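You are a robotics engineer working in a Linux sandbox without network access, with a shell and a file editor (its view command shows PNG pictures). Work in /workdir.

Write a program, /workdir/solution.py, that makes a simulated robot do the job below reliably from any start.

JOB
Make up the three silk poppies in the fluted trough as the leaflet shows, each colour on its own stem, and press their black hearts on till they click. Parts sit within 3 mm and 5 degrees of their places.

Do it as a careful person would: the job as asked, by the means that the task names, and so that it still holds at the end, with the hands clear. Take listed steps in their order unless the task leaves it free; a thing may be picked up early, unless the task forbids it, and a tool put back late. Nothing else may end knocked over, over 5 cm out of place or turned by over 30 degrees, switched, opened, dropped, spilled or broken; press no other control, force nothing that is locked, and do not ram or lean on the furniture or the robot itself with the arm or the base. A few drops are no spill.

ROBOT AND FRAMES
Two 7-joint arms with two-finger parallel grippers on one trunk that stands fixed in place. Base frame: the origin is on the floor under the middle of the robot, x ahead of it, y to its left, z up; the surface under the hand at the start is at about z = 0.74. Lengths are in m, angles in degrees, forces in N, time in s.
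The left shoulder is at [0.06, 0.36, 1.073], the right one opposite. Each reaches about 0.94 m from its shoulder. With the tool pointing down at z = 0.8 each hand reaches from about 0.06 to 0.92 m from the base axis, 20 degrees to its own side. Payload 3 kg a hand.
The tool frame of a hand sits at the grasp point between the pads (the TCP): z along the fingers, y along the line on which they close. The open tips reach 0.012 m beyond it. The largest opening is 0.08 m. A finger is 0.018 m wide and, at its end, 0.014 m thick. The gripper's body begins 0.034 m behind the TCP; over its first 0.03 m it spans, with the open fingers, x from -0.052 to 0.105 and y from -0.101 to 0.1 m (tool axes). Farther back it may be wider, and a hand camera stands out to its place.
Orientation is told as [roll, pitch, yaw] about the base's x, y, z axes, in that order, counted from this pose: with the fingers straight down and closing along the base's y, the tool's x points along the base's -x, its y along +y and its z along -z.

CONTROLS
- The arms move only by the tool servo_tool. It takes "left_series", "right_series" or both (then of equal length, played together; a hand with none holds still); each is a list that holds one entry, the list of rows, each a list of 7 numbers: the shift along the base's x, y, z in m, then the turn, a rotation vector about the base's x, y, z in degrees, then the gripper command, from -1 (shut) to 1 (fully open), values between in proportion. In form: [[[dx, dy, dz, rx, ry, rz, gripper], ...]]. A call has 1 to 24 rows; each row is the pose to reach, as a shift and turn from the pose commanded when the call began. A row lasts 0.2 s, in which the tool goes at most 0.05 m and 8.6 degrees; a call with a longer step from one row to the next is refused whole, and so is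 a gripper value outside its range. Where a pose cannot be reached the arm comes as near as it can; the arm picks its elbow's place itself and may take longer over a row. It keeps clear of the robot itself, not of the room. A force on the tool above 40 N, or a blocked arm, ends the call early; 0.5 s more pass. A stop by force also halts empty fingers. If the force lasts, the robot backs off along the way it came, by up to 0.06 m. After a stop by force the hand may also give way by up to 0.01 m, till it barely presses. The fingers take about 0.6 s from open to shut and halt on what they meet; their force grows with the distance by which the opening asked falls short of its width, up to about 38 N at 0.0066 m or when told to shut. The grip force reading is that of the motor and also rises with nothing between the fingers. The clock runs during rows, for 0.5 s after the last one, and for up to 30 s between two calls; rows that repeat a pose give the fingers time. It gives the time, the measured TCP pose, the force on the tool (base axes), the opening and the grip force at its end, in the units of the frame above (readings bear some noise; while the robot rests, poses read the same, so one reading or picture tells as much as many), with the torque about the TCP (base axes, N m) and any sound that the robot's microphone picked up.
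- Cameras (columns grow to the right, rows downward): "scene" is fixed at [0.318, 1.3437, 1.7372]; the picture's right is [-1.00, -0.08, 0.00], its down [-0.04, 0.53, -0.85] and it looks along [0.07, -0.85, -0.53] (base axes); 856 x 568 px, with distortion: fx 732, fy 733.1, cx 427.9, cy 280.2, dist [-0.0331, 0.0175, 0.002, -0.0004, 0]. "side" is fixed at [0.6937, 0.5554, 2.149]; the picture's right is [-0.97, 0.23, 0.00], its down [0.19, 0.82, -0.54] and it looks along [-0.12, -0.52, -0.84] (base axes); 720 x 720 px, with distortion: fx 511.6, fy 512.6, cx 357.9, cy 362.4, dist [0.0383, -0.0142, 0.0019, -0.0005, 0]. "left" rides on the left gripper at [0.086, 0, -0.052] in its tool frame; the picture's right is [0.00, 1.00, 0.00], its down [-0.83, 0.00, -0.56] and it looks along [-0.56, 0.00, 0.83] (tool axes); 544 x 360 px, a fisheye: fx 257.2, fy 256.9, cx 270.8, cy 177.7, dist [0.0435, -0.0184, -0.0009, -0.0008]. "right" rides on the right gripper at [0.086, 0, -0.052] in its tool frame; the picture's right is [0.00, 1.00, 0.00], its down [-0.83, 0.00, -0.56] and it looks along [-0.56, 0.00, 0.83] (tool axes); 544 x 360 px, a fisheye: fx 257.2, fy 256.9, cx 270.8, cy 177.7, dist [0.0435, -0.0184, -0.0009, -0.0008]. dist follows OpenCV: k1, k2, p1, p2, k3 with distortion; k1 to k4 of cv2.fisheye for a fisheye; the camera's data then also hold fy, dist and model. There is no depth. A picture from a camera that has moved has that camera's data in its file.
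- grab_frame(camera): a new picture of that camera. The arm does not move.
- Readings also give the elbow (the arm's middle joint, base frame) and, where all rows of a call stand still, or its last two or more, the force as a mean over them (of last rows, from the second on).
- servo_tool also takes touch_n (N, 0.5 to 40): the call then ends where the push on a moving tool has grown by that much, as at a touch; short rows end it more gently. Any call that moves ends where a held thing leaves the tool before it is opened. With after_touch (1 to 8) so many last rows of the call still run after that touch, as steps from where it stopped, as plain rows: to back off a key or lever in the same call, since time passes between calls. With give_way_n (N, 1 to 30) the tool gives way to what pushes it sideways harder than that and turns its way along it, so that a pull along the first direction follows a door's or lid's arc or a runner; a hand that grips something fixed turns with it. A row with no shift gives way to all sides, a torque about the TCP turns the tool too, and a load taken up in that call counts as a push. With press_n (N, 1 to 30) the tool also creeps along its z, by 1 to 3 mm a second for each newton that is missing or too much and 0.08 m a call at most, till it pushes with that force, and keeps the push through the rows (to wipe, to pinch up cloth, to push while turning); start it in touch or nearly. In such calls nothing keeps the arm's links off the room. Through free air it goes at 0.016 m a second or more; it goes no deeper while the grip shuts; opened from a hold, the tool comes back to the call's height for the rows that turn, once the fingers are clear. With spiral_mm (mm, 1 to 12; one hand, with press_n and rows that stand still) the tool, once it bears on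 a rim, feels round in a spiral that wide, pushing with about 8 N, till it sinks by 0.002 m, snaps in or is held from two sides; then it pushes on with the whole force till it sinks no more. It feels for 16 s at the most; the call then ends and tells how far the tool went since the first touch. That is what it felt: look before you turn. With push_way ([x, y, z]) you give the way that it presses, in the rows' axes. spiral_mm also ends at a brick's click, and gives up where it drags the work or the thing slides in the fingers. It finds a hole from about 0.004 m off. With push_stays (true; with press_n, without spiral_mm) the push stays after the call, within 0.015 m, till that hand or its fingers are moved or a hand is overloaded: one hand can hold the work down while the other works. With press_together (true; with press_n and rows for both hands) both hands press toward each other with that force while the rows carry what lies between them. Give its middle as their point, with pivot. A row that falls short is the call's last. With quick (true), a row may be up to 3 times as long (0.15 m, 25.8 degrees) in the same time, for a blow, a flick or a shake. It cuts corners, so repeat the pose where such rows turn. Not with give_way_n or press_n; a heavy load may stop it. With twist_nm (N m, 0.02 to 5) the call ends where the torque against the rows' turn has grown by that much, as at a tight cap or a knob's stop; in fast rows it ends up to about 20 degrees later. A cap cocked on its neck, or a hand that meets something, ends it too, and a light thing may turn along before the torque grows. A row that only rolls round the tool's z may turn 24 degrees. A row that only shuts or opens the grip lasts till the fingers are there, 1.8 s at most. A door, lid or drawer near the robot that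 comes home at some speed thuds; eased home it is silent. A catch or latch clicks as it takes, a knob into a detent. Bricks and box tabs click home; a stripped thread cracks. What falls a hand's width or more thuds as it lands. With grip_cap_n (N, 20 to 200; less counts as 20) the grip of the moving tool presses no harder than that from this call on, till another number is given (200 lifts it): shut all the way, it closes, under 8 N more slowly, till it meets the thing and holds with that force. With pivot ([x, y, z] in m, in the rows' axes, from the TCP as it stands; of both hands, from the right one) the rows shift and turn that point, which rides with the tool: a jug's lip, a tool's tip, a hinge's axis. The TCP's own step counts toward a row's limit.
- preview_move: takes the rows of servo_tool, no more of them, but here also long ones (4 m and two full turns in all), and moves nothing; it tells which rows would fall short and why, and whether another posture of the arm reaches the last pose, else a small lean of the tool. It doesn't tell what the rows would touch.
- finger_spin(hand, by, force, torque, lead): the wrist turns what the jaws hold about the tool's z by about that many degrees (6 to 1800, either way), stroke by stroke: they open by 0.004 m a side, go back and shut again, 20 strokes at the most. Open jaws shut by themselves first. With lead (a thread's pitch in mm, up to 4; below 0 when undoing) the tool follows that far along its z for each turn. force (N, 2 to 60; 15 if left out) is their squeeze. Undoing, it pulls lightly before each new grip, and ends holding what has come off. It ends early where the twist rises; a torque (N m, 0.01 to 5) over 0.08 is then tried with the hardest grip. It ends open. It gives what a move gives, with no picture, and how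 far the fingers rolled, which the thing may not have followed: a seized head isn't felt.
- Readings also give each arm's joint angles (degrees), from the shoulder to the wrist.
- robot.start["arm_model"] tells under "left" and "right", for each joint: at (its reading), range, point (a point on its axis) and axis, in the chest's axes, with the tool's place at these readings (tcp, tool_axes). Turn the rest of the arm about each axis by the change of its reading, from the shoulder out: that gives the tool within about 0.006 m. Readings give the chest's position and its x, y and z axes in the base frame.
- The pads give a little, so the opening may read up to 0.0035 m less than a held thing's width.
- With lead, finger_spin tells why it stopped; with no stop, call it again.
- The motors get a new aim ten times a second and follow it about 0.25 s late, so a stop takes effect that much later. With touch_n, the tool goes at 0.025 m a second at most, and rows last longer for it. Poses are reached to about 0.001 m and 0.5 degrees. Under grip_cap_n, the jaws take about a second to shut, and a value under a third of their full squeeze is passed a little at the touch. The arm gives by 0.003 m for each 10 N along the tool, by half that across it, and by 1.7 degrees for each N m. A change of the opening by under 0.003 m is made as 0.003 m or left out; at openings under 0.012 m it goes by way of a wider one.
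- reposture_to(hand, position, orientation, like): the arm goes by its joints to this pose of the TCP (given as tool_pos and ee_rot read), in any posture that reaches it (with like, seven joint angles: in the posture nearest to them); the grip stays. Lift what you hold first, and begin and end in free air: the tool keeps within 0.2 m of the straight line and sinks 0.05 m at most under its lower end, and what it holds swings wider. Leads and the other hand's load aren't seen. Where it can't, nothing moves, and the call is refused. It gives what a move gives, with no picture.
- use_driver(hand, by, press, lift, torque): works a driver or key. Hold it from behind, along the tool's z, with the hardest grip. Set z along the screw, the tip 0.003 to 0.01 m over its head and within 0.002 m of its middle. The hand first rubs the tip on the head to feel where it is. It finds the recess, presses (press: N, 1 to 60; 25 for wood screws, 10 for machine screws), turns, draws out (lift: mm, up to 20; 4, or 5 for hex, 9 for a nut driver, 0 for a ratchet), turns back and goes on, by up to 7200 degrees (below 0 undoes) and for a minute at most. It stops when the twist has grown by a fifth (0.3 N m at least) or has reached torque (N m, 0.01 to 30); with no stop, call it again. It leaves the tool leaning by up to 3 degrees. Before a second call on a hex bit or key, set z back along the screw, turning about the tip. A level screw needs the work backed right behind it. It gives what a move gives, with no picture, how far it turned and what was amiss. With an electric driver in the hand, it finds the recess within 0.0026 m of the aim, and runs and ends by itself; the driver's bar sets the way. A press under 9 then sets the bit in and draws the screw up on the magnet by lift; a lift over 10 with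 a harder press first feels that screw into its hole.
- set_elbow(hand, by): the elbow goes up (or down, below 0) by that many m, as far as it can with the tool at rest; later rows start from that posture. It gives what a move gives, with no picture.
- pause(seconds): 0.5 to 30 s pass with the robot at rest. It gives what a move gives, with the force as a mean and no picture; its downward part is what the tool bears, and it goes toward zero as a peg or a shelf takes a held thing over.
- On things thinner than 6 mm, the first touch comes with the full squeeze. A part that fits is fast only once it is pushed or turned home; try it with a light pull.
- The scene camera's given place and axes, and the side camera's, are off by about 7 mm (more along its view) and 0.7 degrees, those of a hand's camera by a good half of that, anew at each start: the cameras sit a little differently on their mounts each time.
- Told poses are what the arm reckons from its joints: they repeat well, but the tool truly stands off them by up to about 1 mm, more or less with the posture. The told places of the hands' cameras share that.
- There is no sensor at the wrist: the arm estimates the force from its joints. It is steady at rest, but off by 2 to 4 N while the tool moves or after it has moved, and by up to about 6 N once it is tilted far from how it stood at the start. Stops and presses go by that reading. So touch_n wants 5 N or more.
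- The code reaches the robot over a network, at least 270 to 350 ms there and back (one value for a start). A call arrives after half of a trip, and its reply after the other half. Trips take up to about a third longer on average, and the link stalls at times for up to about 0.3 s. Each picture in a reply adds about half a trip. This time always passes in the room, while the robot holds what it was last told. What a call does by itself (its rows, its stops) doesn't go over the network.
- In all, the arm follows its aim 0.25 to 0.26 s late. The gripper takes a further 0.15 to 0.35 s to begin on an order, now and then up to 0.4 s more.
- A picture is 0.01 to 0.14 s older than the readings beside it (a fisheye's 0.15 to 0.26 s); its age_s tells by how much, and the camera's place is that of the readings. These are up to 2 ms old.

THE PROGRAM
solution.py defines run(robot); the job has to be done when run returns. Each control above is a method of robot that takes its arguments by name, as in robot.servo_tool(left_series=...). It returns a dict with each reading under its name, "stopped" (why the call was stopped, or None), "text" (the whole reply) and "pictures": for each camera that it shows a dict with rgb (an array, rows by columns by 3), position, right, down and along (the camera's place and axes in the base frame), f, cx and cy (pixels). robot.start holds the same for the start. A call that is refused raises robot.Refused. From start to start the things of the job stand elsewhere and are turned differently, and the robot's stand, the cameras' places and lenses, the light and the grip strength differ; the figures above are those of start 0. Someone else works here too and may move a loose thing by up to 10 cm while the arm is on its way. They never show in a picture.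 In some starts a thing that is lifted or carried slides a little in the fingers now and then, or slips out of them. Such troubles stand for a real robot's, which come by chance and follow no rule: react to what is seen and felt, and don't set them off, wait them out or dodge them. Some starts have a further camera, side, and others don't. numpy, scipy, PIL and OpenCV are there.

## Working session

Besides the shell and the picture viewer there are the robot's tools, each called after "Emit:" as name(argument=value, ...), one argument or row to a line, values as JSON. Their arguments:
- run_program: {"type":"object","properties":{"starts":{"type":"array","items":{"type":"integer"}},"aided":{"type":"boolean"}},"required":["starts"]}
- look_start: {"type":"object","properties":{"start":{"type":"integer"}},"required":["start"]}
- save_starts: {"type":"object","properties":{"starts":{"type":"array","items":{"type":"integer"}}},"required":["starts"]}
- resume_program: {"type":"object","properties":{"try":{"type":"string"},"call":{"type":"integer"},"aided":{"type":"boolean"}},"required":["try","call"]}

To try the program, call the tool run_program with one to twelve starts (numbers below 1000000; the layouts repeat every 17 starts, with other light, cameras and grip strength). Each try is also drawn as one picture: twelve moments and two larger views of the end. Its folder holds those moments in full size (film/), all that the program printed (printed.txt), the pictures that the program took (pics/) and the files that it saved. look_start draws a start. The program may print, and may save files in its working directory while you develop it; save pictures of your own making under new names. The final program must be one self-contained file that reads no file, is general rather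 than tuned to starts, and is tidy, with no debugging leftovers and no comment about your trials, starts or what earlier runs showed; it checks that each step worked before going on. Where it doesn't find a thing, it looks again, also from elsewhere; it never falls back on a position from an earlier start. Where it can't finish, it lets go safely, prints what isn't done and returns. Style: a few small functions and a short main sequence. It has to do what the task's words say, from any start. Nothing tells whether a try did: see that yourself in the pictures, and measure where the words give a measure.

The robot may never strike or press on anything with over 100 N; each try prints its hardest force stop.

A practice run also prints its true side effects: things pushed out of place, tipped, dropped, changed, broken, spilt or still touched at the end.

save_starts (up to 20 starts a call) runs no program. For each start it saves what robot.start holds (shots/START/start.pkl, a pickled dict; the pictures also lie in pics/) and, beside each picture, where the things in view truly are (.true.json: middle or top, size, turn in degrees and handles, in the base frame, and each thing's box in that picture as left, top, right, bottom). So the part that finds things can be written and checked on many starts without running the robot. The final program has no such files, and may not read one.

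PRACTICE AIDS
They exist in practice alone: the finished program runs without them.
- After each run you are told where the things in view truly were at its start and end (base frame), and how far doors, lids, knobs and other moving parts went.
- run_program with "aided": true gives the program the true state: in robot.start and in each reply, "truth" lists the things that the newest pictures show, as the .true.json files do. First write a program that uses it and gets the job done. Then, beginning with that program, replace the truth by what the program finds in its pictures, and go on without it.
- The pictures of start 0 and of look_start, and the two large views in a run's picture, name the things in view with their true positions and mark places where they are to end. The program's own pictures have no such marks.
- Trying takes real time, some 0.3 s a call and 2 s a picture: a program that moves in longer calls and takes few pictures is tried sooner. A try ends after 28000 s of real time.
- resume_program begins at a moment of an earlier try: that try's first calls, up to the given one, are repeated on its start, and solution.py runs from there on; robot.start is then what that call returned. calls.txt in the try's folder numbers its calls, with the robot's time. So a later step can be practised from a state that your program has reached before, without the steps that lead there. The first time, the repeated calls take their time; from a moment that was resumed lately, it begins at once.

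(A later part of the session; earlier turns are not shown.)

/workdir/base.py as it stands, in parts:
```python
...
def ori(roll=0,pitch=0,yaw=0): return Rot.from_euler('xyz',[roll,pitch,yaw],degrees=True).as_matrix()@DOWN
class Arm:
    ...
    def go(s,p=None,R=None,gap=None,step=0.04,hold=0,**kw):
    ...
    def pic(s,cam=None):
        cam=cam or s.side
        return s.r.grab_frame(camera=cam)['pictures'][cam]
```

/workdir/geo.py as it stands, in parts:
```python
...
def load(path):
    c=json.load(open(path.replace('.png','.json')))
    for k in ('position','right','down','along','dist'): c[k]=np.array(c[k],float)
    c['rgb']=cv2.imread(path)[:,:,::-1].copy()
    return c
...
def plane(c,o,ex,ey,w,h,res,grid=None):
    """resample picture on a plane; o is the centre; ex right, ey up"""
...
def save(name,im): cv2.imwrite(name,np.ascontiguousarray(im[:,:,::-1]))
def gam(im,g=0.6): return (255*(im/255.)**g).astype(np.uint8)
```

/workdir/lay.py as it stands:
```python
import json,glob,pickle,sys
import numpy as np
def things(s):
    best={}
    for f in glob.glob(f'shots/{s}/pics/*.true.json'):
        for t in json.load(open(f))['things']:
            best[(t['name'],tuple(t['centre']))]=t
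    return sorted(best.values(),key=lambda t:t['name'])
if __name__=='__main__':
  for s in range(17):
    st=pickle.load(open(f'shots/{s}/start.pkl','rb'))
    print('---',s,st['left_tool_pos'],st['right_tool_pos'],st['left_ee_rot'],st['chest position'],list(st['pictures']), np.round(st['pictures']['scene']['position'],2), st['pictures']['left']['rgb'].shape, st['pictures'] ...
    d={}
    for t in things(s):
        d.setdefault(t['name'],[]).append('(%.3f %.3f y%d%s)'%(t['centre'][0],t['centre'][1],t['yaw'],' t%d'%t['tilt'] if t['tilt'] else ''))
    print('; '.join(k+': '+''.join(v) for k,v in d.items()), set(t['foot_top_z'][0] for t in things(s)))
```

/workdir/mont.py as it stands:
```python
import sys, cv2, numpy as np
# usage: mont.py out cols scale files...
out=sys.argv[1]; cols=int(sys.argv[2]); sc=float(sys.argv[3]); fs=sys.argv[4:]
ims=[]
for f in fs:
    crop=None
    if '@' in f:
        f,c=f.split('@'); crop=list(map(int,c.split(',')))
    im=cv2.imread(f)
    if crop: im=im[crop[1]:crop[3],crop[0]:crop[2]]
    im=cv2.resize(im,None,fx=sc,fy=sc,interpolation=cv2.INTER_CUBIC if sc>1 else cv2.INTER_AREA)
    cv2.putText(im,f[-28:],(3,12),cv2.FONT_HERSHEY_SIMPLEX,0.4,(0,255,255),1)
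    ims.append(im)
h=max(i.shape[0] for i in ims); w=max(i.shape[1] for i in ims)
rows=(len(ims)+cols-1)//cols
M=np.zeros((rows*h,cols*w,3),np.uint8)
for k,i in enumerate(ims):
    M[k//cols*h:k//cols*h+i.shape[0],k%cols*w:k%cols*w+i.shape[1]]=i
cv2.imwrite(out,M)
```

Emit:
run_program(
  starts=[9],
)

```text
start 9: the program ran to its end; ended at 91 s after 48 calls; force stops 0; side effects: none; picture: runs/004_start9/film.png
truly, at the start (base frame, m): fluted trough middle [0.713, -0.034, 0.767], turned -102.0 degrees; short stem middle [0.86, 0.198, 0.812], turned -90.0 degrees; leaf pair middle [0.791, 0.153, 0.748], turned -77.0 degrees; flower calyx middle [0.603, 0.04, 0.744], turned -98.0 degrees; wide petal ring middle [0.785, -0.326, 0.748], turned -73.0 degrees; small petal cup middle [0.595, -0.417, 0.751], turned -95.0 degrees; long stem middle [0.86, 0.299, 0.842], turned -90.0 degrees; leaf pair middle [0.748, 0.253, 0.748], turned -49.0 degrees; flower calyx middle [0.744, 0.139, 0.744], turned -63.0 degrees; wide petal ring middle [0.855, -0.457, 0.748], turned -43.0 degrees; small petal cup middle [0.599, -0.208, 0.751], turned -39.0 degrees; medium stem middle [0.86, 0.247, 0.827], turned -90.0 degrees; leaf pair middle [0.671, 0.389, 0.748], turned 2.0 degrees; flower calyx middle [0.671, 0.213, 0.744], turned -27.0 degrees; wide petal ring middle [0.773, -0.217, 0.748], turned -15.0 degrees; small petal cup middle [0.589, -0.337, 0.751], turned -32.0 degrees
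truly, at the end (base frame, m): fluted trough middle [0.713, -0.034, 0.767], turned -102.0 degrees; short stem middle [0.86, 0.198, 0.812], turned -90.0 degrees; leaf pair middle [0.791, 0.153, 0.748], turned -77.0 degrees; flower calyx middle [0.603, 0.04, 0.744], turned -98.0 degrees; wide petal ring middle [0.785, -0.326, 0.748], turned -73.0 degrees; small petal cup middle [0.595, -0.417, 0.751], turned -95.0 degrees; long stem middle [0.86, 0.299, 0.842], turned -90.0 degrees; leaf pair middle [0.748, 0.253, 0.748], turned -49.0 degrees; flower calyx middle [0.744, 0.139, 0.744], turned -63.0 degrees; wide petal ring middle [0.855, -0.457, 0.748], turned -43.0 degrees; small petal cup middle [0.599, -0.208, 0.751], turned -39.0 degrees; medium stem middle [0.86, 0.247, 0.827], turned -90.0 degrees; leaf pair middle [0.671, 0.389, 0.748], turned 2.0 degrees; flower calyx middle [0.671, 0.213, 0.744], turned -27.0 degrees; wide petal ring middle [0.773, -0.217, 0.748], turned -15.0 degrees; small petal cup middle [0.589, -0.337, 0.751], turned -32.0 degrees
198 0.0 None [] J [-23.3, 25.1, 14.0, 125.1, 6.4, 1.2, -18.5]
go left t 66.0 [0.7005, 0.4701, 0.9002] [0.1, 0.0, -85.1] F [1.0, 0.0, -1.4] gap 0.0198 0.0 None [] J [-34.7, 32.2, 27.7, 103.8, -19.3, 48.6, -82.9]
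go left t 69.3 [0.7199, 0.479, 0.851] [-0.2, 30.1, -169.9] F [0.9, -0.3, -1.5] gap 0.0198 0.0 None [] J [-35.0, 37.0, 19.3, 112.4, -66.2, 6.0, -127.6]
go left t 70.6 [0.7194, 0.4808, 0.7986] [0.0, 30.0, -170.1] F [1.9, 0.3, 0.4] gap 0.0198 0.0 None [] J [-27.9, 43.3, 10.4, 107.4, -74.5, 1.1, -118.1]
go left t 73.8 [0.7203, 0.4789, 0.755] [-0.1, 30.0, -170.1] F [0.8, -0.1, -1.0] gap 0.0198 0.0 stopped in row 2 (left hand): the force on the tool changed by as much as was asked; the commanded pose now lies on the row's line, as far along as the tool got [] J [-23.2, 49.5, 4.9, 101.3, -84.6, -1.8, -106.1]
time: 73.8; left_tool_pos: [0.7203, 0.4789, 0.755]; left_ee_rot: [-0.1, 30.0, -170.1]; left_ft_force: [0.8, -0.1, -1.0]; left_moment: [-0.01, -0.02, -0.01]; left_finger_gap: 0.0198; left_grip_force: 0.0; left_joint angles: [-23.2, 49.5, 4.9, 101.3, -84.6, -1.8, -106.1]; left_elbow: [0.3331, 0.469, 1.216]; ri
go left t 77.0 [0.7015, 0.4713, 0.8998] [0.0, 30.0, -170.1] F [0.5, -1.0, -2.0] gap 0.0198 0.0 None [] J [-41.6, 29.1, 26.9, 119.4, -59.4, 8.3, -134.0]
go left t 81.0 [0.6992, 0.4701, 0.8997] [0.1, -0.1, -84.8] F [1.0, 1.3, -1.0] gap 0.0198 0.1 None [] J [-34.0, 31.9, 26.8, 104.0, -18.4, 48.4, -83.2]
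go left t 84.2 [0.72, 0.4795, 0.8502] [0.0, 45.1, -170.0] F [-0.4, 0.7, -0.6] gap 0.0198 0.1 None [] J [-33.5, 38.9, 19.6, 102.4, -144.1, 5.2, -49.9]
go left t 85.5 [0.7203, 0.48, 0.8005] [0.1, 45.1, -169.8] F [2.6, 1.2, -0.9] gap 0.0198 0.0 None [] J [-35.9, 45.7, 22.9, 100.6, -149.5, 9.7, -48.0]
go left t 88.6 [0.7193, 0.4801, 0.7548] [0.1, 45.0, -169.8] F [0.3, 2.0, -1.7] gap 0.0198 0.0 stopped in row 2 (left hand): the force on the tool changed by as much as was asked; the commanded pose now lies on the row's line, as far along as the tool got [] J [-37.0, 51.9, 24.5, 98.4, -153.8, 13.1, -46.8]
time: 88.6; left_tool_pos: [0.7193, 0.4801, 0.7548]; left_ee_rot: [0.1, 45.0, -169.8]; left_ft_force: [0.3, 2.0, -1.7]; left_moment: [-0.17, -0.15, -0.18]; left_finger_gap: 0.0198; left_grip_force: 0.0; left_joint angles: [-37.0, 51.9, 24.5, 98.4, -153.8, 13.1, -46.8]; left_elbow: [0.3159, 0.5102, 1.2091]; r
go left t 91.0 [0.7002, 0.4704, 0.8996] [0.0, 44.6, -170.3] F [3.6, -0.4, -1.3] gap 0.0198 0.1 None [] J [-31.7, 30.0, 17.0, 108.1, -139.3, 1.5, -51.6]
```

```bash
cd /workdir; R=runs/004_start9; grep '^time' $R/printed.txt | cut -c1-120; python3 - <<'E'
import pickle
from geo import *
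from base import ori
log=pickle.load(open('runs/004_start9/cal.pkl','rb'))
ims=[]
for k,(L,c,d) in enumerate(log):
    R=ori(*L['right_ee_rot']); p=np.array(L['right_tool_pos'])
    ims.append(gam(plane(c,p+[0,0,0.05],[-1,0,0],[0,0,1],700,500,0.0004,0.01),0.7))
save('v/a.png',np.vstack([np.hstack(ims[i*2:i*2+2]) for i in range(2)]))
E
```

```text
time: 41.2; left_tool_pos: [0.7203, 0.4798, 0.7521]; left_ee_rot: [0.1, 0.0, 0.0]; left_ft_force: [-0.4, 1.0, 0.1]; left
time: 50.3; left_tool_pos: [0.7204, 0.4795, 0.7542]; left_ee_rot: [0.0, -14.9, 0.0]; left_ft_force: [-0.4, -0.6, -0.3]; 
time: 60.2; left_tool_pos: [0.7198, 0.4795, 0.755]; left_ee_rot: [-0.1, -30.0, 0.3]; left_ft_force: [0.2, -0.1, 0.3]; le
time: 73.8; left_tool_pos: [0.7203, 0.4789, 0.755]; left_ee_rot: [-0.1, 30.0, -170.1]; left_ft_force: [0.8, -0.1, -1.0];
time: 88.6; left_tool_pos: [0.7193, 0.4801, 0.7548]; left_ee_rot: [0.1, 45.0, -169.8]; left_ft_force: [0.3, 2.0, -1.7]; 
```

View /workdir/v/a.png

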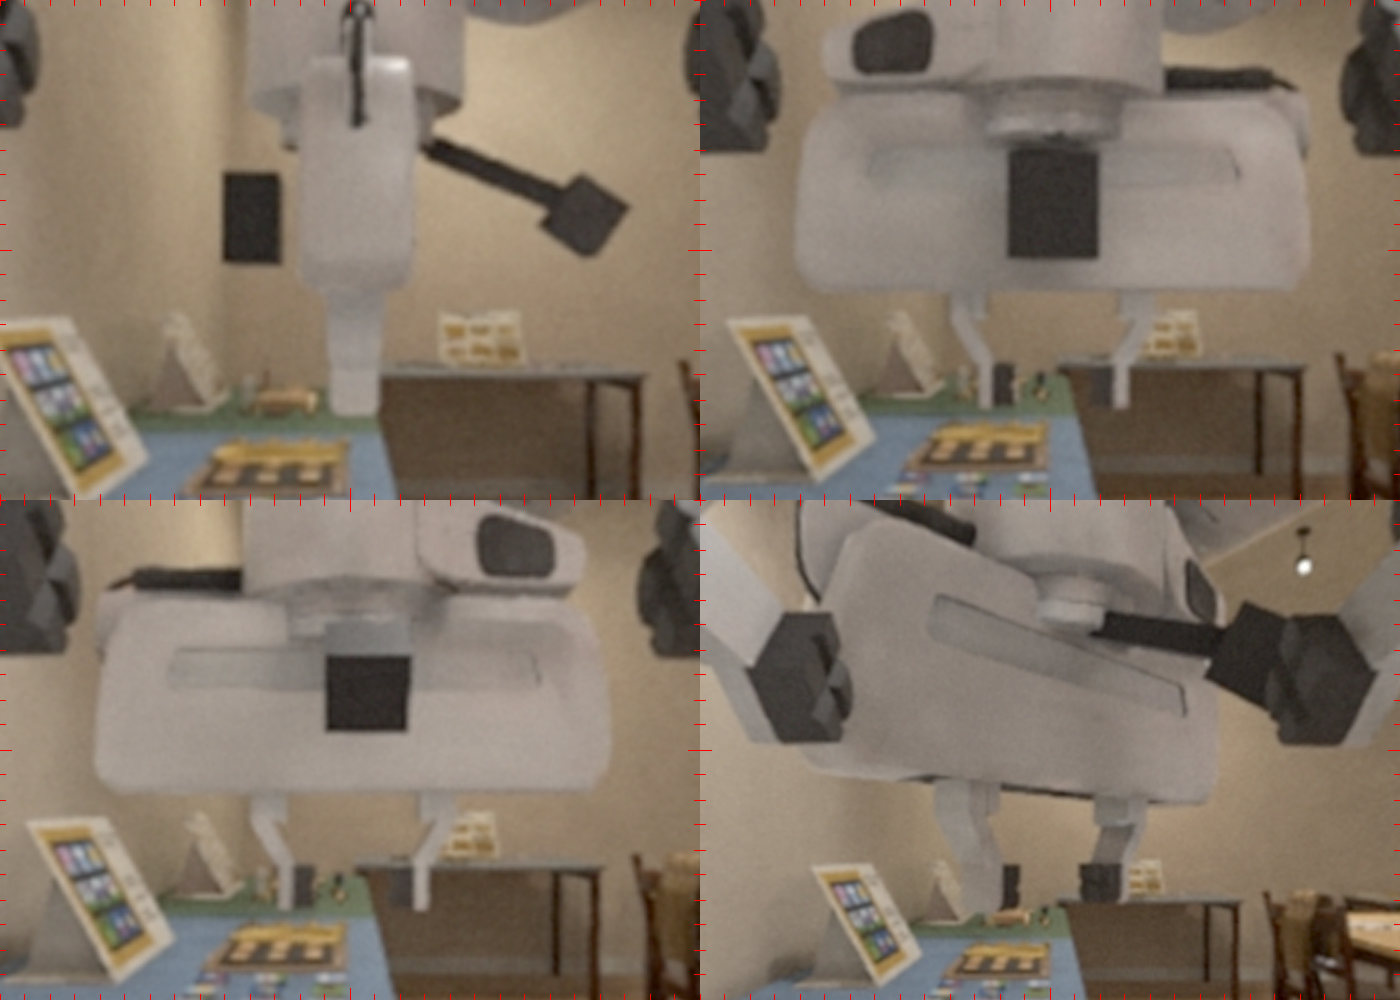

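```bash
cd /workdir
python3 - <<'E'
from geo import *
c=load('shots/9/pics/000_left.png')
save('v/a.png',plane(c,[0.72,0.15,0.745],[0,-1,0],[1,0,0],600,400,0.001,0.05))
E
```

```text
(no output)
```

View /workdir/v/a.png

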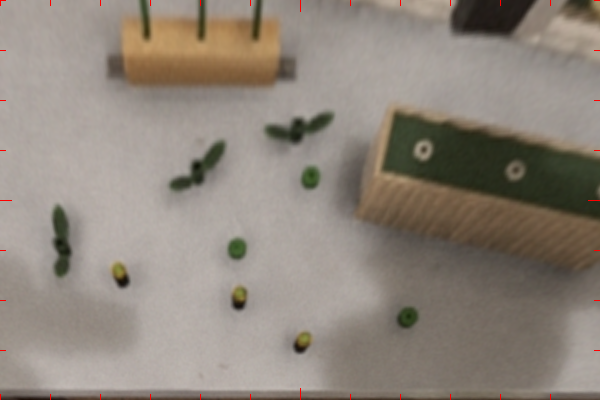

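```bash
cd /workdir; cat base.py > solution.py; cat >> solution.py <<'E'
def run(robot):
    L=Arm(robot,'left'); R=Arm(robot,'right')
    log=[]
    def item(A,B,sg,name,xy,z,yaw,gap):
        Rg=ori(0,0,yaw); p=np.array([*xy,z])
        A.go([*xy,0.9],Rg,gap=gap); A.go(p+[0,0,0.02],Rg); A.go(p,Rg); c0=A.pic()
        A.go(gap=0,hold=2,grip_cap_n=20); c1=A.pic()
        A.go(p+[0,0,0.15],Rg); c2=A.pic()
        A.go([0.6,0.15*sg,0.95],ori(0,0,-60*sg))
        A.go([0.6,0,0.95],ori(0,0,-90*sg)); c3=B.pic(); a3=dict(A.last)
        A.go([0.6,0,0.96],ori(0,-60,-90*sg)); c4=B.pic(); a4=dict(A.last)
        A.go([0.6,0.15*sg,0.95],ori(0,0,-60*sg))
        A.go([*xy,0.9],Rg); A.go(p+[0,0,0.02],Rg); A.go(p+[0,0,0.0005],Rg); A.go(gap=gap,hold=2); A.go([*xy,0.92],Rg)
        log.append((name,A.side,p,Rg,c0,c1,c2,a3,c3,a4,c4))
    R.go([0.6,-0.2,1.0],ori(0,-35,90)); R.go([0.6,-0.07,0.955],ori(0,-35,90))
    item(L,R,1,'calyx',(0.671,0.213),0.754,-90,0.035)
    item(L,R,1,'heart',(0.638,0.328),0.762,-90,0.035)
    item(L,R,1,'leaf',(0.671,0.389),0.758,2,0.035)
    R.go([0.6,-0.25,1.0],ori())
    L.go([0.6,0.2,1.0],ori(0,-35,-90)); L.go([0.6,0.07,0.955],ori(0,-35,-90))
    item(R,L,-1,'ring',(0.773,-0.217),0.758,80,0.075)
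    item(R,L,-1,'cup',(0.589,-0.337),0.764,0,0.06)
    pickle.dump(log,open('cal.pkl','wb'))
E
```

```text
(no output)
```

Emit:
run_program(
  starts=[9],
  aided=true,
)

```text
start 9: the program ran to its end; ended at 169 s after 100 calls; force stops 0; side effects: none; picture: runs/005_start9/film.png
truly, at the start (base frame, m): fluted trough middle [0.713, -0.034, 0.767], turned -102.0 degrees; short stem middle [0.86, 0.198, 0.812], turned -90.0 degrees; leaf pair middle [0.791, 0.153, 0.748], turned -77.0 degrees; flower calyx middle [0.603, 0.04, 0.744], turned -98.0 degrees; wide petal ring middle [0.785, -0.326, 0.748], turned -73.0 degrees; small petal cup middle [0.595, -0.417, 0.751], turned -95.0 degrees; long stem middle [0.86, 0.299, 0.842], turned -90.0 degrees; leaf pair middle [0.748, 0.253, 0.748], turned -49.0 degrees; flower calyx middle [0.744, 0.139, 0.744], turned -63.0 degrees; wide petal ring middle [0.855, -0.457, 0.748], turned -43.0 degrees; small petal cup middle [0.599, -0.208, 0.751], turned -39.0 degrees; medium stem middle [0.86, 0.247, 0.827], turned -90.0 degrees; leaf pair middle [0.671, 0.389, 0.748], turned 2.0 degrees; flower calyx middle [0.671, 0.213, 0.744], turned -27.0 degrees; wide petal ring middle [0.773, -0.217, 0.748], turned -15.0 degrees; small petal cup middle [0.589, -0.337, 0.751], turned -32.0 degrees
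truly, at the end (base frame, m): fluted trough middle [0.713, -0.034, 0.767], turned -102.0 degrees; short stem middle [0.86, 0.198, 0.812], turned -90.0 degrees; leaf pair middle [0.791, 0.153, 0.748], turned -77.0 degrees; flower calyx middle [0.603, 0.04, 0.744], turned -98.0 degrees; wide petal ring middle [0.785, -0.326, 0.748], turned -73.0 degrees; small petal cup middle [0.595, -0.417, 0.751], turned -95.0 degrees; long stem middle [0.86, 0.299, 0.842], turned -90.0 degrees; leaf pair middle [0.748, 0.253, 0.748], turned -49.0 degrees; flower calyx middle [0.744, 0.139, 0.744], turned -63.0 degrees; wide petal ring middle [0.855, -0.457, 0.748], turned -43.0 degrees; small petal cup middle [0.599, -0.208, 0.751], turned -39.0 degrees; medium stem middle [0.86, 0.247, 0.827], turned -90.0 degrees; leaf pair middle [0.671, 0.388, 0.748], turned -8.0 degrees; flower calyx middle [0.671, 0.213, 0.744], turned -24.0 degrees; wide petal ring middle [0.773, -0.218, 0.748], turned -15.0 degrees; small petal cup middle [0.59, -0.337, 0.751], turned -34.0 degrees
2, -66.6]
go right t 132.8 [0.7727, -0.2173, 0.7591] [0.4, -0.3, 79.9] F [1.4, 1.0, 0.0] gap 0.0561 19.6 None [] J [8.6, 56.6, 3.4, 78.2, -3.4, 45.5, -67.1]
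go right t 134.7 [0.7725, -0.2176, 0.7583] [0.4, -0.3, 79.9] F [2.2, 1.0, -0.3] gap 0.075 0.0 None [] J [8.6, 56.7, 3.4, 78.2, -3.4, 45.5, -67.1]
go right t 136.5 [0.7728, -0.2162, 0.9205] [-0.1, 0.0, 79.9] F [1.3, 0.4, -0.9] gap 0.075 0.0 None [] J [8.1, 40.9, 4.4, 80.8, -3.5, 58.4, -66.7]
go right t 139.5 [0.589, -0.3369, 0.8997] [0.0, 0.0, -0.1] F [0.8, 2.0, -0.2] gap 0.0605 0.1 None [] J [12.6, 12.1, -10.0, 131.4, 3.5, 36.7, 0.2]
go right t 141.1 [0.5897, -0.3373, 0.7835] [-0.1, 0.1, 0.1] F [-0.6, 0.8, 1.3] gap 0.0605 0.0 None [] J [11.7, 28.0, -8.1, 129.8, 9.7, 22.9, -4.6]
go right t 142.2 [0.5887, -0.3369, 0.7645] [-0.1, 0.1, 0.1] F [1.5, -1.0, 1.0] gap 0.0605 0.0 None [] J [11.1, 30.8, -7.3, 129.1, 10.4, 20.7, -5.0]
go right t 145.3 [0.5887, -0.337, 0.7647] [-0.1, 0.1, 0.1] F [1.4, -1.0, 0.7] gap 0.0363 16.6 None [] J [11.1, 30.8, -7.3, 129.1, 10.4, 20.7, -5.0]
go right t 147.6 [0.589, -0.3371, 0.9132] [-0.1, 0.2, 0.1] F [0.6, 2.4, -1.0] gap 0.0363 17.0 None [] J [14.3, 10.5, -11.8, 131.1, 3.3, 38.8, 0.1]
go right t 151.4 [0.6001, -0.1509, 0.9502] [0.2, -0.3, 60.0] F [2.9, 0.3, 0.4] gap 0.0363 16.9 None [] J [19.3, 13.6, 1.8, 119.7, -0.1, 46.5, -38.9]
go right t 153.1 [0.6002, 0.0009, 0.9506] [-0.1, 0.1, 89.9] F [0.9, -0.1, 1.8] gap 0.0363 17.8 None [] J [25.2, 24.9, 9.6, 102.8, -5.3, 52.6, -52.8]
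go right t 156.9 [0.5997, -0.001, 0.9601] [0.1, -60.0, 90.3] F [0.2, 2.8, 0.0] gap 0.036 19.3 None [] J [-10.8, 26.6, 38.7, 116.2, 71.2, 40.7, -125.6]
go right t 160.2 [0.6, -0.1497, 0.9498] [-0.2, -0.2, 60.1] F [-0.4, 1.7, -2.5] gap 0.036 19.8 None [] J [12.4, 13.9, 9.1, 119.7, -3.1, 46.4, -36.7]
go right t 162.7 [0.589, -0.3369, 0.9002] [0.0, 0.1, -0.2] F [1.1, 2.2, 0.7] gap 0.036 19.2 None [] J [6.1, 11.9, -3.6, 131.3, 1.3, 36.9, 1.8]
go right t 164.3 [0.5891, -0.3369, 0.7833] [0.0, 0.1, -0.1] F [2.4, 1.1, 0.7] gap 0.036 19.4 None [] J [5.2, 27.7, -2.4, 130.0, 2.9, 22.4, 0.5]
go right t 165.5 [0.5889, -0.3369, 0.7649] [0.0, 0.1, -0.1] F [2.1, 0.7, 1.1] gap 0.0357 18.0 None [] J [5.0, 30.5, -2.1, 129.2, 3.1, 20.4, 0.4]
go right t 167.4 [0.5889, -0.3369, 0.765] [0.0, 0.1, -0.1] F [2.1, 0.8, 1.1] gap 0.0598 0.1 None [] J [5.0, 30.5, -2.1, 129.2, 3.1, 20.4, 0.3]
go right t 169.1 [0.5888, -0.3377, 0.9198] [0.0, -0.3, 0.0] F [0.0, 0.4, 1.3] gap 0.0598 0.0 None [] J [5.9, 9.4, -3.5, 131.3, 0.8, 38.9, 1.8]
```

```bash
cd /workdir; R=runs/005_start9; grep -o 'gap [0-9.]* [0-9.]*' $R/printed.txt | awk '$3>5{printf "%s/%s ",$2,$3}'; python3 - <<'E'
import pickle
from geo import *
from base import ori
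log=pickle.load(open('runs/005_start9/cal.pkl','rb'))
rows=[]
def facing(c,p,res):
    d=p-c['position']; d/=np.linalg.norm(d); ex=np.cross(d,[0,0,1]); ex/=np.linalg.norm(ex); ey=np.cross(ex,d)
    return gam(plane(c,p,ex,ey,320,260,res,0.005),0.55)
for name,side,p,Rg,c0,c1,c2,a3,c3,a4,c4 in log:
    res=0.00025 if name in('ring','leaf') else 0.00016
    o=Rg[:,2]*0.007
    r=[facing(c0,p+o,res),facing(c1,p+o,res),facing(c2,p+o+[0,0,0.15],res)]
    for a,c in((a3,c3),(a4,c4)):
        r.append(facing(c,np.array(a[side+'_tool_pos'])+ori(*a[side+'_ee_rot'])[:,2]*0.007,res))
    rows.append(np.hstack(r))
save('v/a.png',np.vstack(rows))
E
```

```text
0.0167/19.7 0.0167/19.1 0.0167/19.2 0.0167/19.9 0.0167/19.7 0.0167/19.6 0.0167/19.8 0.0167/19.9 0.0167/19.7 0.0139/18.4 0.0139/18.5 0.0139/18.7 0.0139/18.7 0.0139/18.3 0.0139/18.7 0.0139/18.9 0.0139/18.2 0.0139/19.1 0.0143/17.9 0.0143/17.5 0.0143/17.6 0.0143/17.7 0.0143/17.5 0.0139/20.3 0.0139/19.4 0.0139/19.7 0.0139/19.4 0.0561/19.0 0.0561/19.5 0.0561/19.4 0.0561/19.2 0.0561/19.5 0.0561/19.3 0.0561/19.6 0.0561/19.1 0.0561/19.6 0.0363/16.6 0.0363/17.0 0.0363/16.9 0.0363/17.8 0.036/19.3 0.036/19.8 0.036/19.2 0.036/19.4 0.0357/18.0 
```

View /workdir/v/a.png

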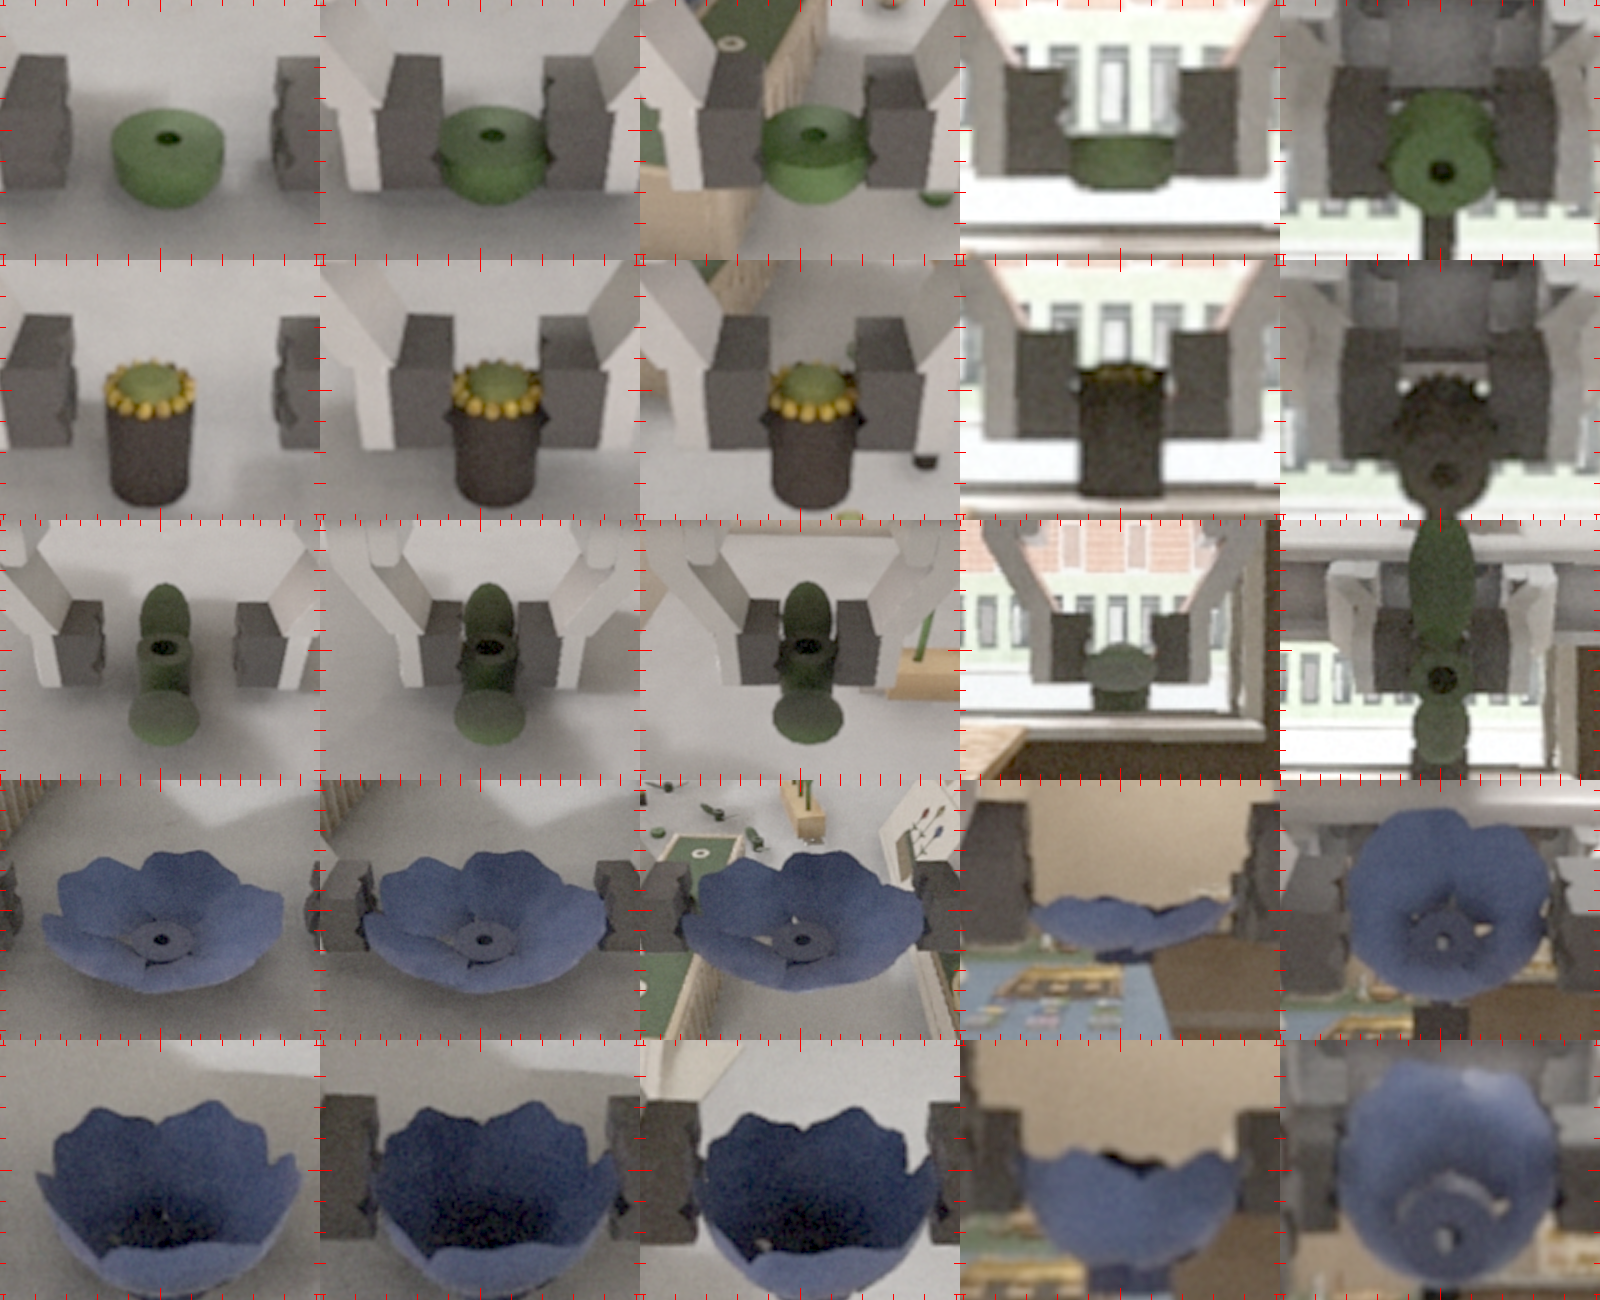

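```bash
cd /workdir
cat base.py > solution.py; cat >> solution.py <<'E'
def run(robot):
    L=Arm(robot,'left'); R=Arm(robot,'right')
    R.go([0.5,-0.4,1.05])
    L.go([0.73,0.03,0.92],ori(0,-20,-45))
    c=L.pic(); p0=np.array(c['position']); cum=np.zeros(3); R0=np.array([c['right'],c['down'],c['along']])
    seq=[[.3,0,0],[.3,0,0],[.3,0,0],[-.3,0,0],[-.3,0,0],[-.3,0,0],[0,.3,0],[0,.3,0],[0,.3,0],[0,-.3,0],[0,-.3,0],[0,-.3,0],[0,0,-2],[0,0,-2],[0,0,-2],[0,0,-10],[0,0,0],[0,0,16],[0,0,0],[0,0,-16],[30,30,16],[0,0,0],[-30,-30,0],[0,0,-16],[0,0,-2],[0,0,-2]]
    for k,d in enumerate(seq):
        d=np.array(d)/1000; cum+=d
        L.last=robot.servo_tool(left_series=[[[*map(float,d),0,0,0,1]]])
        c=L.pic(); R1=np.array([c['right'],c['down'],c['along']]); w=Rot.from_matrix(R1.T@R0).as_rotvec()
        off=-ori(0,-20,-45)@[.086,0,-.052]
        print(d*1000,'tcp err',np.round((c['position']-p0-cum+np.cross(w,off))*1000,2),'rot',np.round(np.degrees(w),2),'read',np.round((L.p-[0.73,0.03,0.92]-cum)*1000,1),L.last['left_ft_force'])
E
```

```text
(no output)
```

Emit:
run_program(
  starts=[9],
  aided=true,
)

```text
start 9: the program ran to its end; ended at 51 s after 55 calls; force stops 0; side effects: none; picture: runs/006_start9/film.png
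truly, at the start (base frame, m): fluted trough middle [0.713, -0.034, 0.767], turned -102.0 degrees; short stem middle [0.86, 0.198, 0.812], turned -90.0 degrees; leaf pair middle [0.791, 0.153, 0.748], turned -77.0 degrees; flower calyx middle [0.603, 0.04, 0.744], turned -98.0 degrees; wide petal ring middle [0.785, -0.326, 0.748], turned -73.0 degrees; small petal cup middle [0.595, -0.417, 0.751], turned -95.0 degrees; long stem middle [0.86, 0.299, 0.842], turned -90.0 degrees; leaf pair middle [0.748, 0.253, 0.748], turned -49.0 degrees; flower calyx middle [0.744, 0.139, 0.744], turned -63.0 degrees; wide petal ring middle [0.855, -0.457, 0.748], turned -43.0 degrees; small petal cup middle [0.599, -0.208, 0.751], turned -39.0 degrees; medium stem middle [0.86, 0.247, 0.827], turned -90.0 degrees; leaf pair middle [0.671, 0.389, 0.748], turned 2.0 degrees; flower calyx middle [0.671, 0.213, 0.744], turned -27.0 degrees; wide petal ring middle [0.773, -0.217, 0.748], turned -15.0 degrees; small petal cup middle [0.589, -0.337, 0.751], turned -32.0 degrees
truly, at the end (base frame, m): fluted trough middle [0.713, -0.034, 0.767], turned -102.0 degrees; short stem middle [0.86, 0.198, 0.812], turned -90.0 degrees; leaf pair middle [0.791, 0.153, 0.748], turned -77.0 degrees; flower calyx middle [0.603, 0.04, 0.744], turned -98.0 degrees; wide petal ring middle [0.785, -0.326, 0.748], turned -73.0 degrees; small petal cup middle [0.595, -0.417, 0.751], turned -95.0 degrees; long stem middle [0.86, 0.299, 0.842], turned -90.0 degrees; leaf pair middle [0.748, 0.253, 0.748], turned -49.0 degrees; flower calyx middle [0.744, 0.139, 0.744], turned -63.0 degrees; wide petal ring middle [0.855, -0.457, 0.748], turned -43.0 degrees; small petal cup middle [0.599, -0.208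, 0.751], turned -39.0 degrees; medium stem middle [0.86, 0.247, 0.827], turned -90.0 degrees; leaf pair middle [0.671, 0.389, 0.748], turned 2.0 degrees; flower calyx middle [0.671, 0.213, 0.744], turned -27.0 degrees; wide petal ring middle [0.773, -0.217, 0.748], turned -15.0 degrees; small petal cup middle [0.589, -0.337, 0.751], turned -32.0 degrees
 0.7, 0.0]
[0.3 0.  0. ] tcp err [0.23 0.01 0.16] rot [-0.04 -0.01  0.02] read [-0.1  0.1  0. ] [-1.1, 0.7, 0.0]
[-0.3  0.   0. ] tcp err [0.53 0.01 0.16] rot [-0.04 -0.01  0.02] read [0.2 0.1 0. ] [-1.1, 0.7, 0.0]
[-0.3  0.   0. ] tcp err [0.83 0.11 0.16] rot [-0.04 -0.01  0.02] read [0.5 0.1 0. ] [-1.1, 0.8, -0.1]
[-0.3  0.   0. ] tcp err [0.12 0.21 0.24] rot [-0.03 -0.01  0.01] read [-0.2 -0.2  0.2] [-0.9, 0.7, 0.3]
[0.  0.3 0. ] tcp err [ 0.12 -0.09  0.14] rot [-0.03 -0.01  0.01] read [-0.1 -0.6  0. ] [-0.9, 0.8, 0.2]
[0.  0.3 0. ] tcp err [ 0.04  0.52 -0.05] rot [-0.03 -0.01  0.03] read [-0.   0.3  0. ] [-0.8, 0.4, 0.4]
[0.  0.3 0. ] tcp err [ 0.14  0.32 -0.06] rot [-0.03 -0.01  0.03] read [-0.  0.  0.] [-0.8, 0.3, 0.4]
[ 0.  -0.3  0. ] tcp err [ 0.14  0.62 -0.06] rot [-0.03 -0.01  0.03] read [-0.   0.3  0. ] [-0.9, 0.3, 0.5]
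[ 0.  -0.3  0. ] tcp err [ 0.01 -0.2   0.03] rot [-0.02 -0.    0.01] read [-0.2 -0.2  0. ] [-0.4, 0.9, 0.2]
[ 0.  -0.3  0. ] tcp err [0.02 0.11 0.14] rot [-0.03 -0.01  0.01] read [-0.2  0.1  0. ] [-0.4, 0.9, 0.3]
[ 0.  0. -2.] tcp err [0.22 0.11 0.04] rot [-0.02 -0.01  0.02] read [-0.1 -0.  -0.3] [-0.6, 0.2, 0.0]
[ 0.  0. -2.] tcp err [-0.07  0.12  0.25] rot [-0.03 -0.01  0.02] read [-0.2 -0.1  0.3] [-0.2, -0.3, -0.6]
[ 0.  0. -2.] tcp err [-0.18  0.01 -0.26] rot [-0.01 -0.02  0.01] read [-0.1 -0.  -0.3] [0.0, 0.7, 0.5]
[  0.   0. -10.] tcp err [0.23 0.21 0.17] rot [-0.03 -0.02  0.02] read [0.4 0.1 0.5] [0.1, -0.3, 0.8]
[0. 0. 0.] tcp err [0.24 0.22 0.27] rot [-0.04 -0.02  0.02] read [0.2 0.1 0.3] [0.0, -0.2, 0.8]
[ 0.  0. 16.] tcp err [ 0.12 -0.   -0.12] rot [-0.05 -0.02  0.01] read [-0.1  0.3 -0.4] [0.3, -0.2, -1.4]
[0. 0. 0.] tcp err [ 0.12 -0.   -0.12] rot [-0.05 -0.02  0.01] read [-0.   0.3 -0.2] [0.2, -0.1, -1.2]
[  0.   0. -16.] tcp err [0.43 0.12 0.44] rot [-0.01 -0.02  0.02] read [ 0.4 -0.   0.9] [0.1, 1.2, 0.6]
[30. 30. 16.] tcp err [0.44 0.32 0.15] rot [-0.02 -0.02  0.02] read [ 0.3  0.5 -0.1] [0.1, -0.3, -1.5]
[0. 0. 0.] tcp err [0.43 0.32 0.14] rot [-0.02 -0.01  0.02] read [ 0.2  0.3 -0.1] [0.2, -0.2, -1.6]
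[-30. -30.   0.] tcp err [0.32 1.1  0.35] rot [-0.05  0.01  0.02] read [0.1 0.5 0.1] [0.3, 1.0, -2.2]
[  0.   0. -16.] tcp err [ 0.22 -0.19  0.33] rot [-0.01 -0.01  0.01] read [ 0.2 -0.3  0.3] [0.8, 0.3, -1.3]
[ 0.  0. -2.] tcp err [0.42 0.01 0.04] rot [-0.02 -0.01  0.01] read [ 0.1 -0.1 -0. ] [0.3, 0.7, -1.8]
[ 0.  0. -2.] tcp err [ 0.42 -0.09  0.13] rot [-0.02 -0.01  0.02] read [ 0.2 -0.2 -0.1] [0.2, 0.8, -1.9]
```

```bash
cd /workdir
python3 - <<'E'
from geo import *
ims=[]
for s in range(1,17):
    for cam in (('left','right')[s%2],):
        c=load(f'shots/{s}/pics/000_{cam}.png')
        ims.append(c['rgb'][70:330,72:472])
save('v/a.png',np.vstack([np.hstack(ims[i*4:i*4+4]) for i in range(4)]))
E
```

```text
(no output)
```

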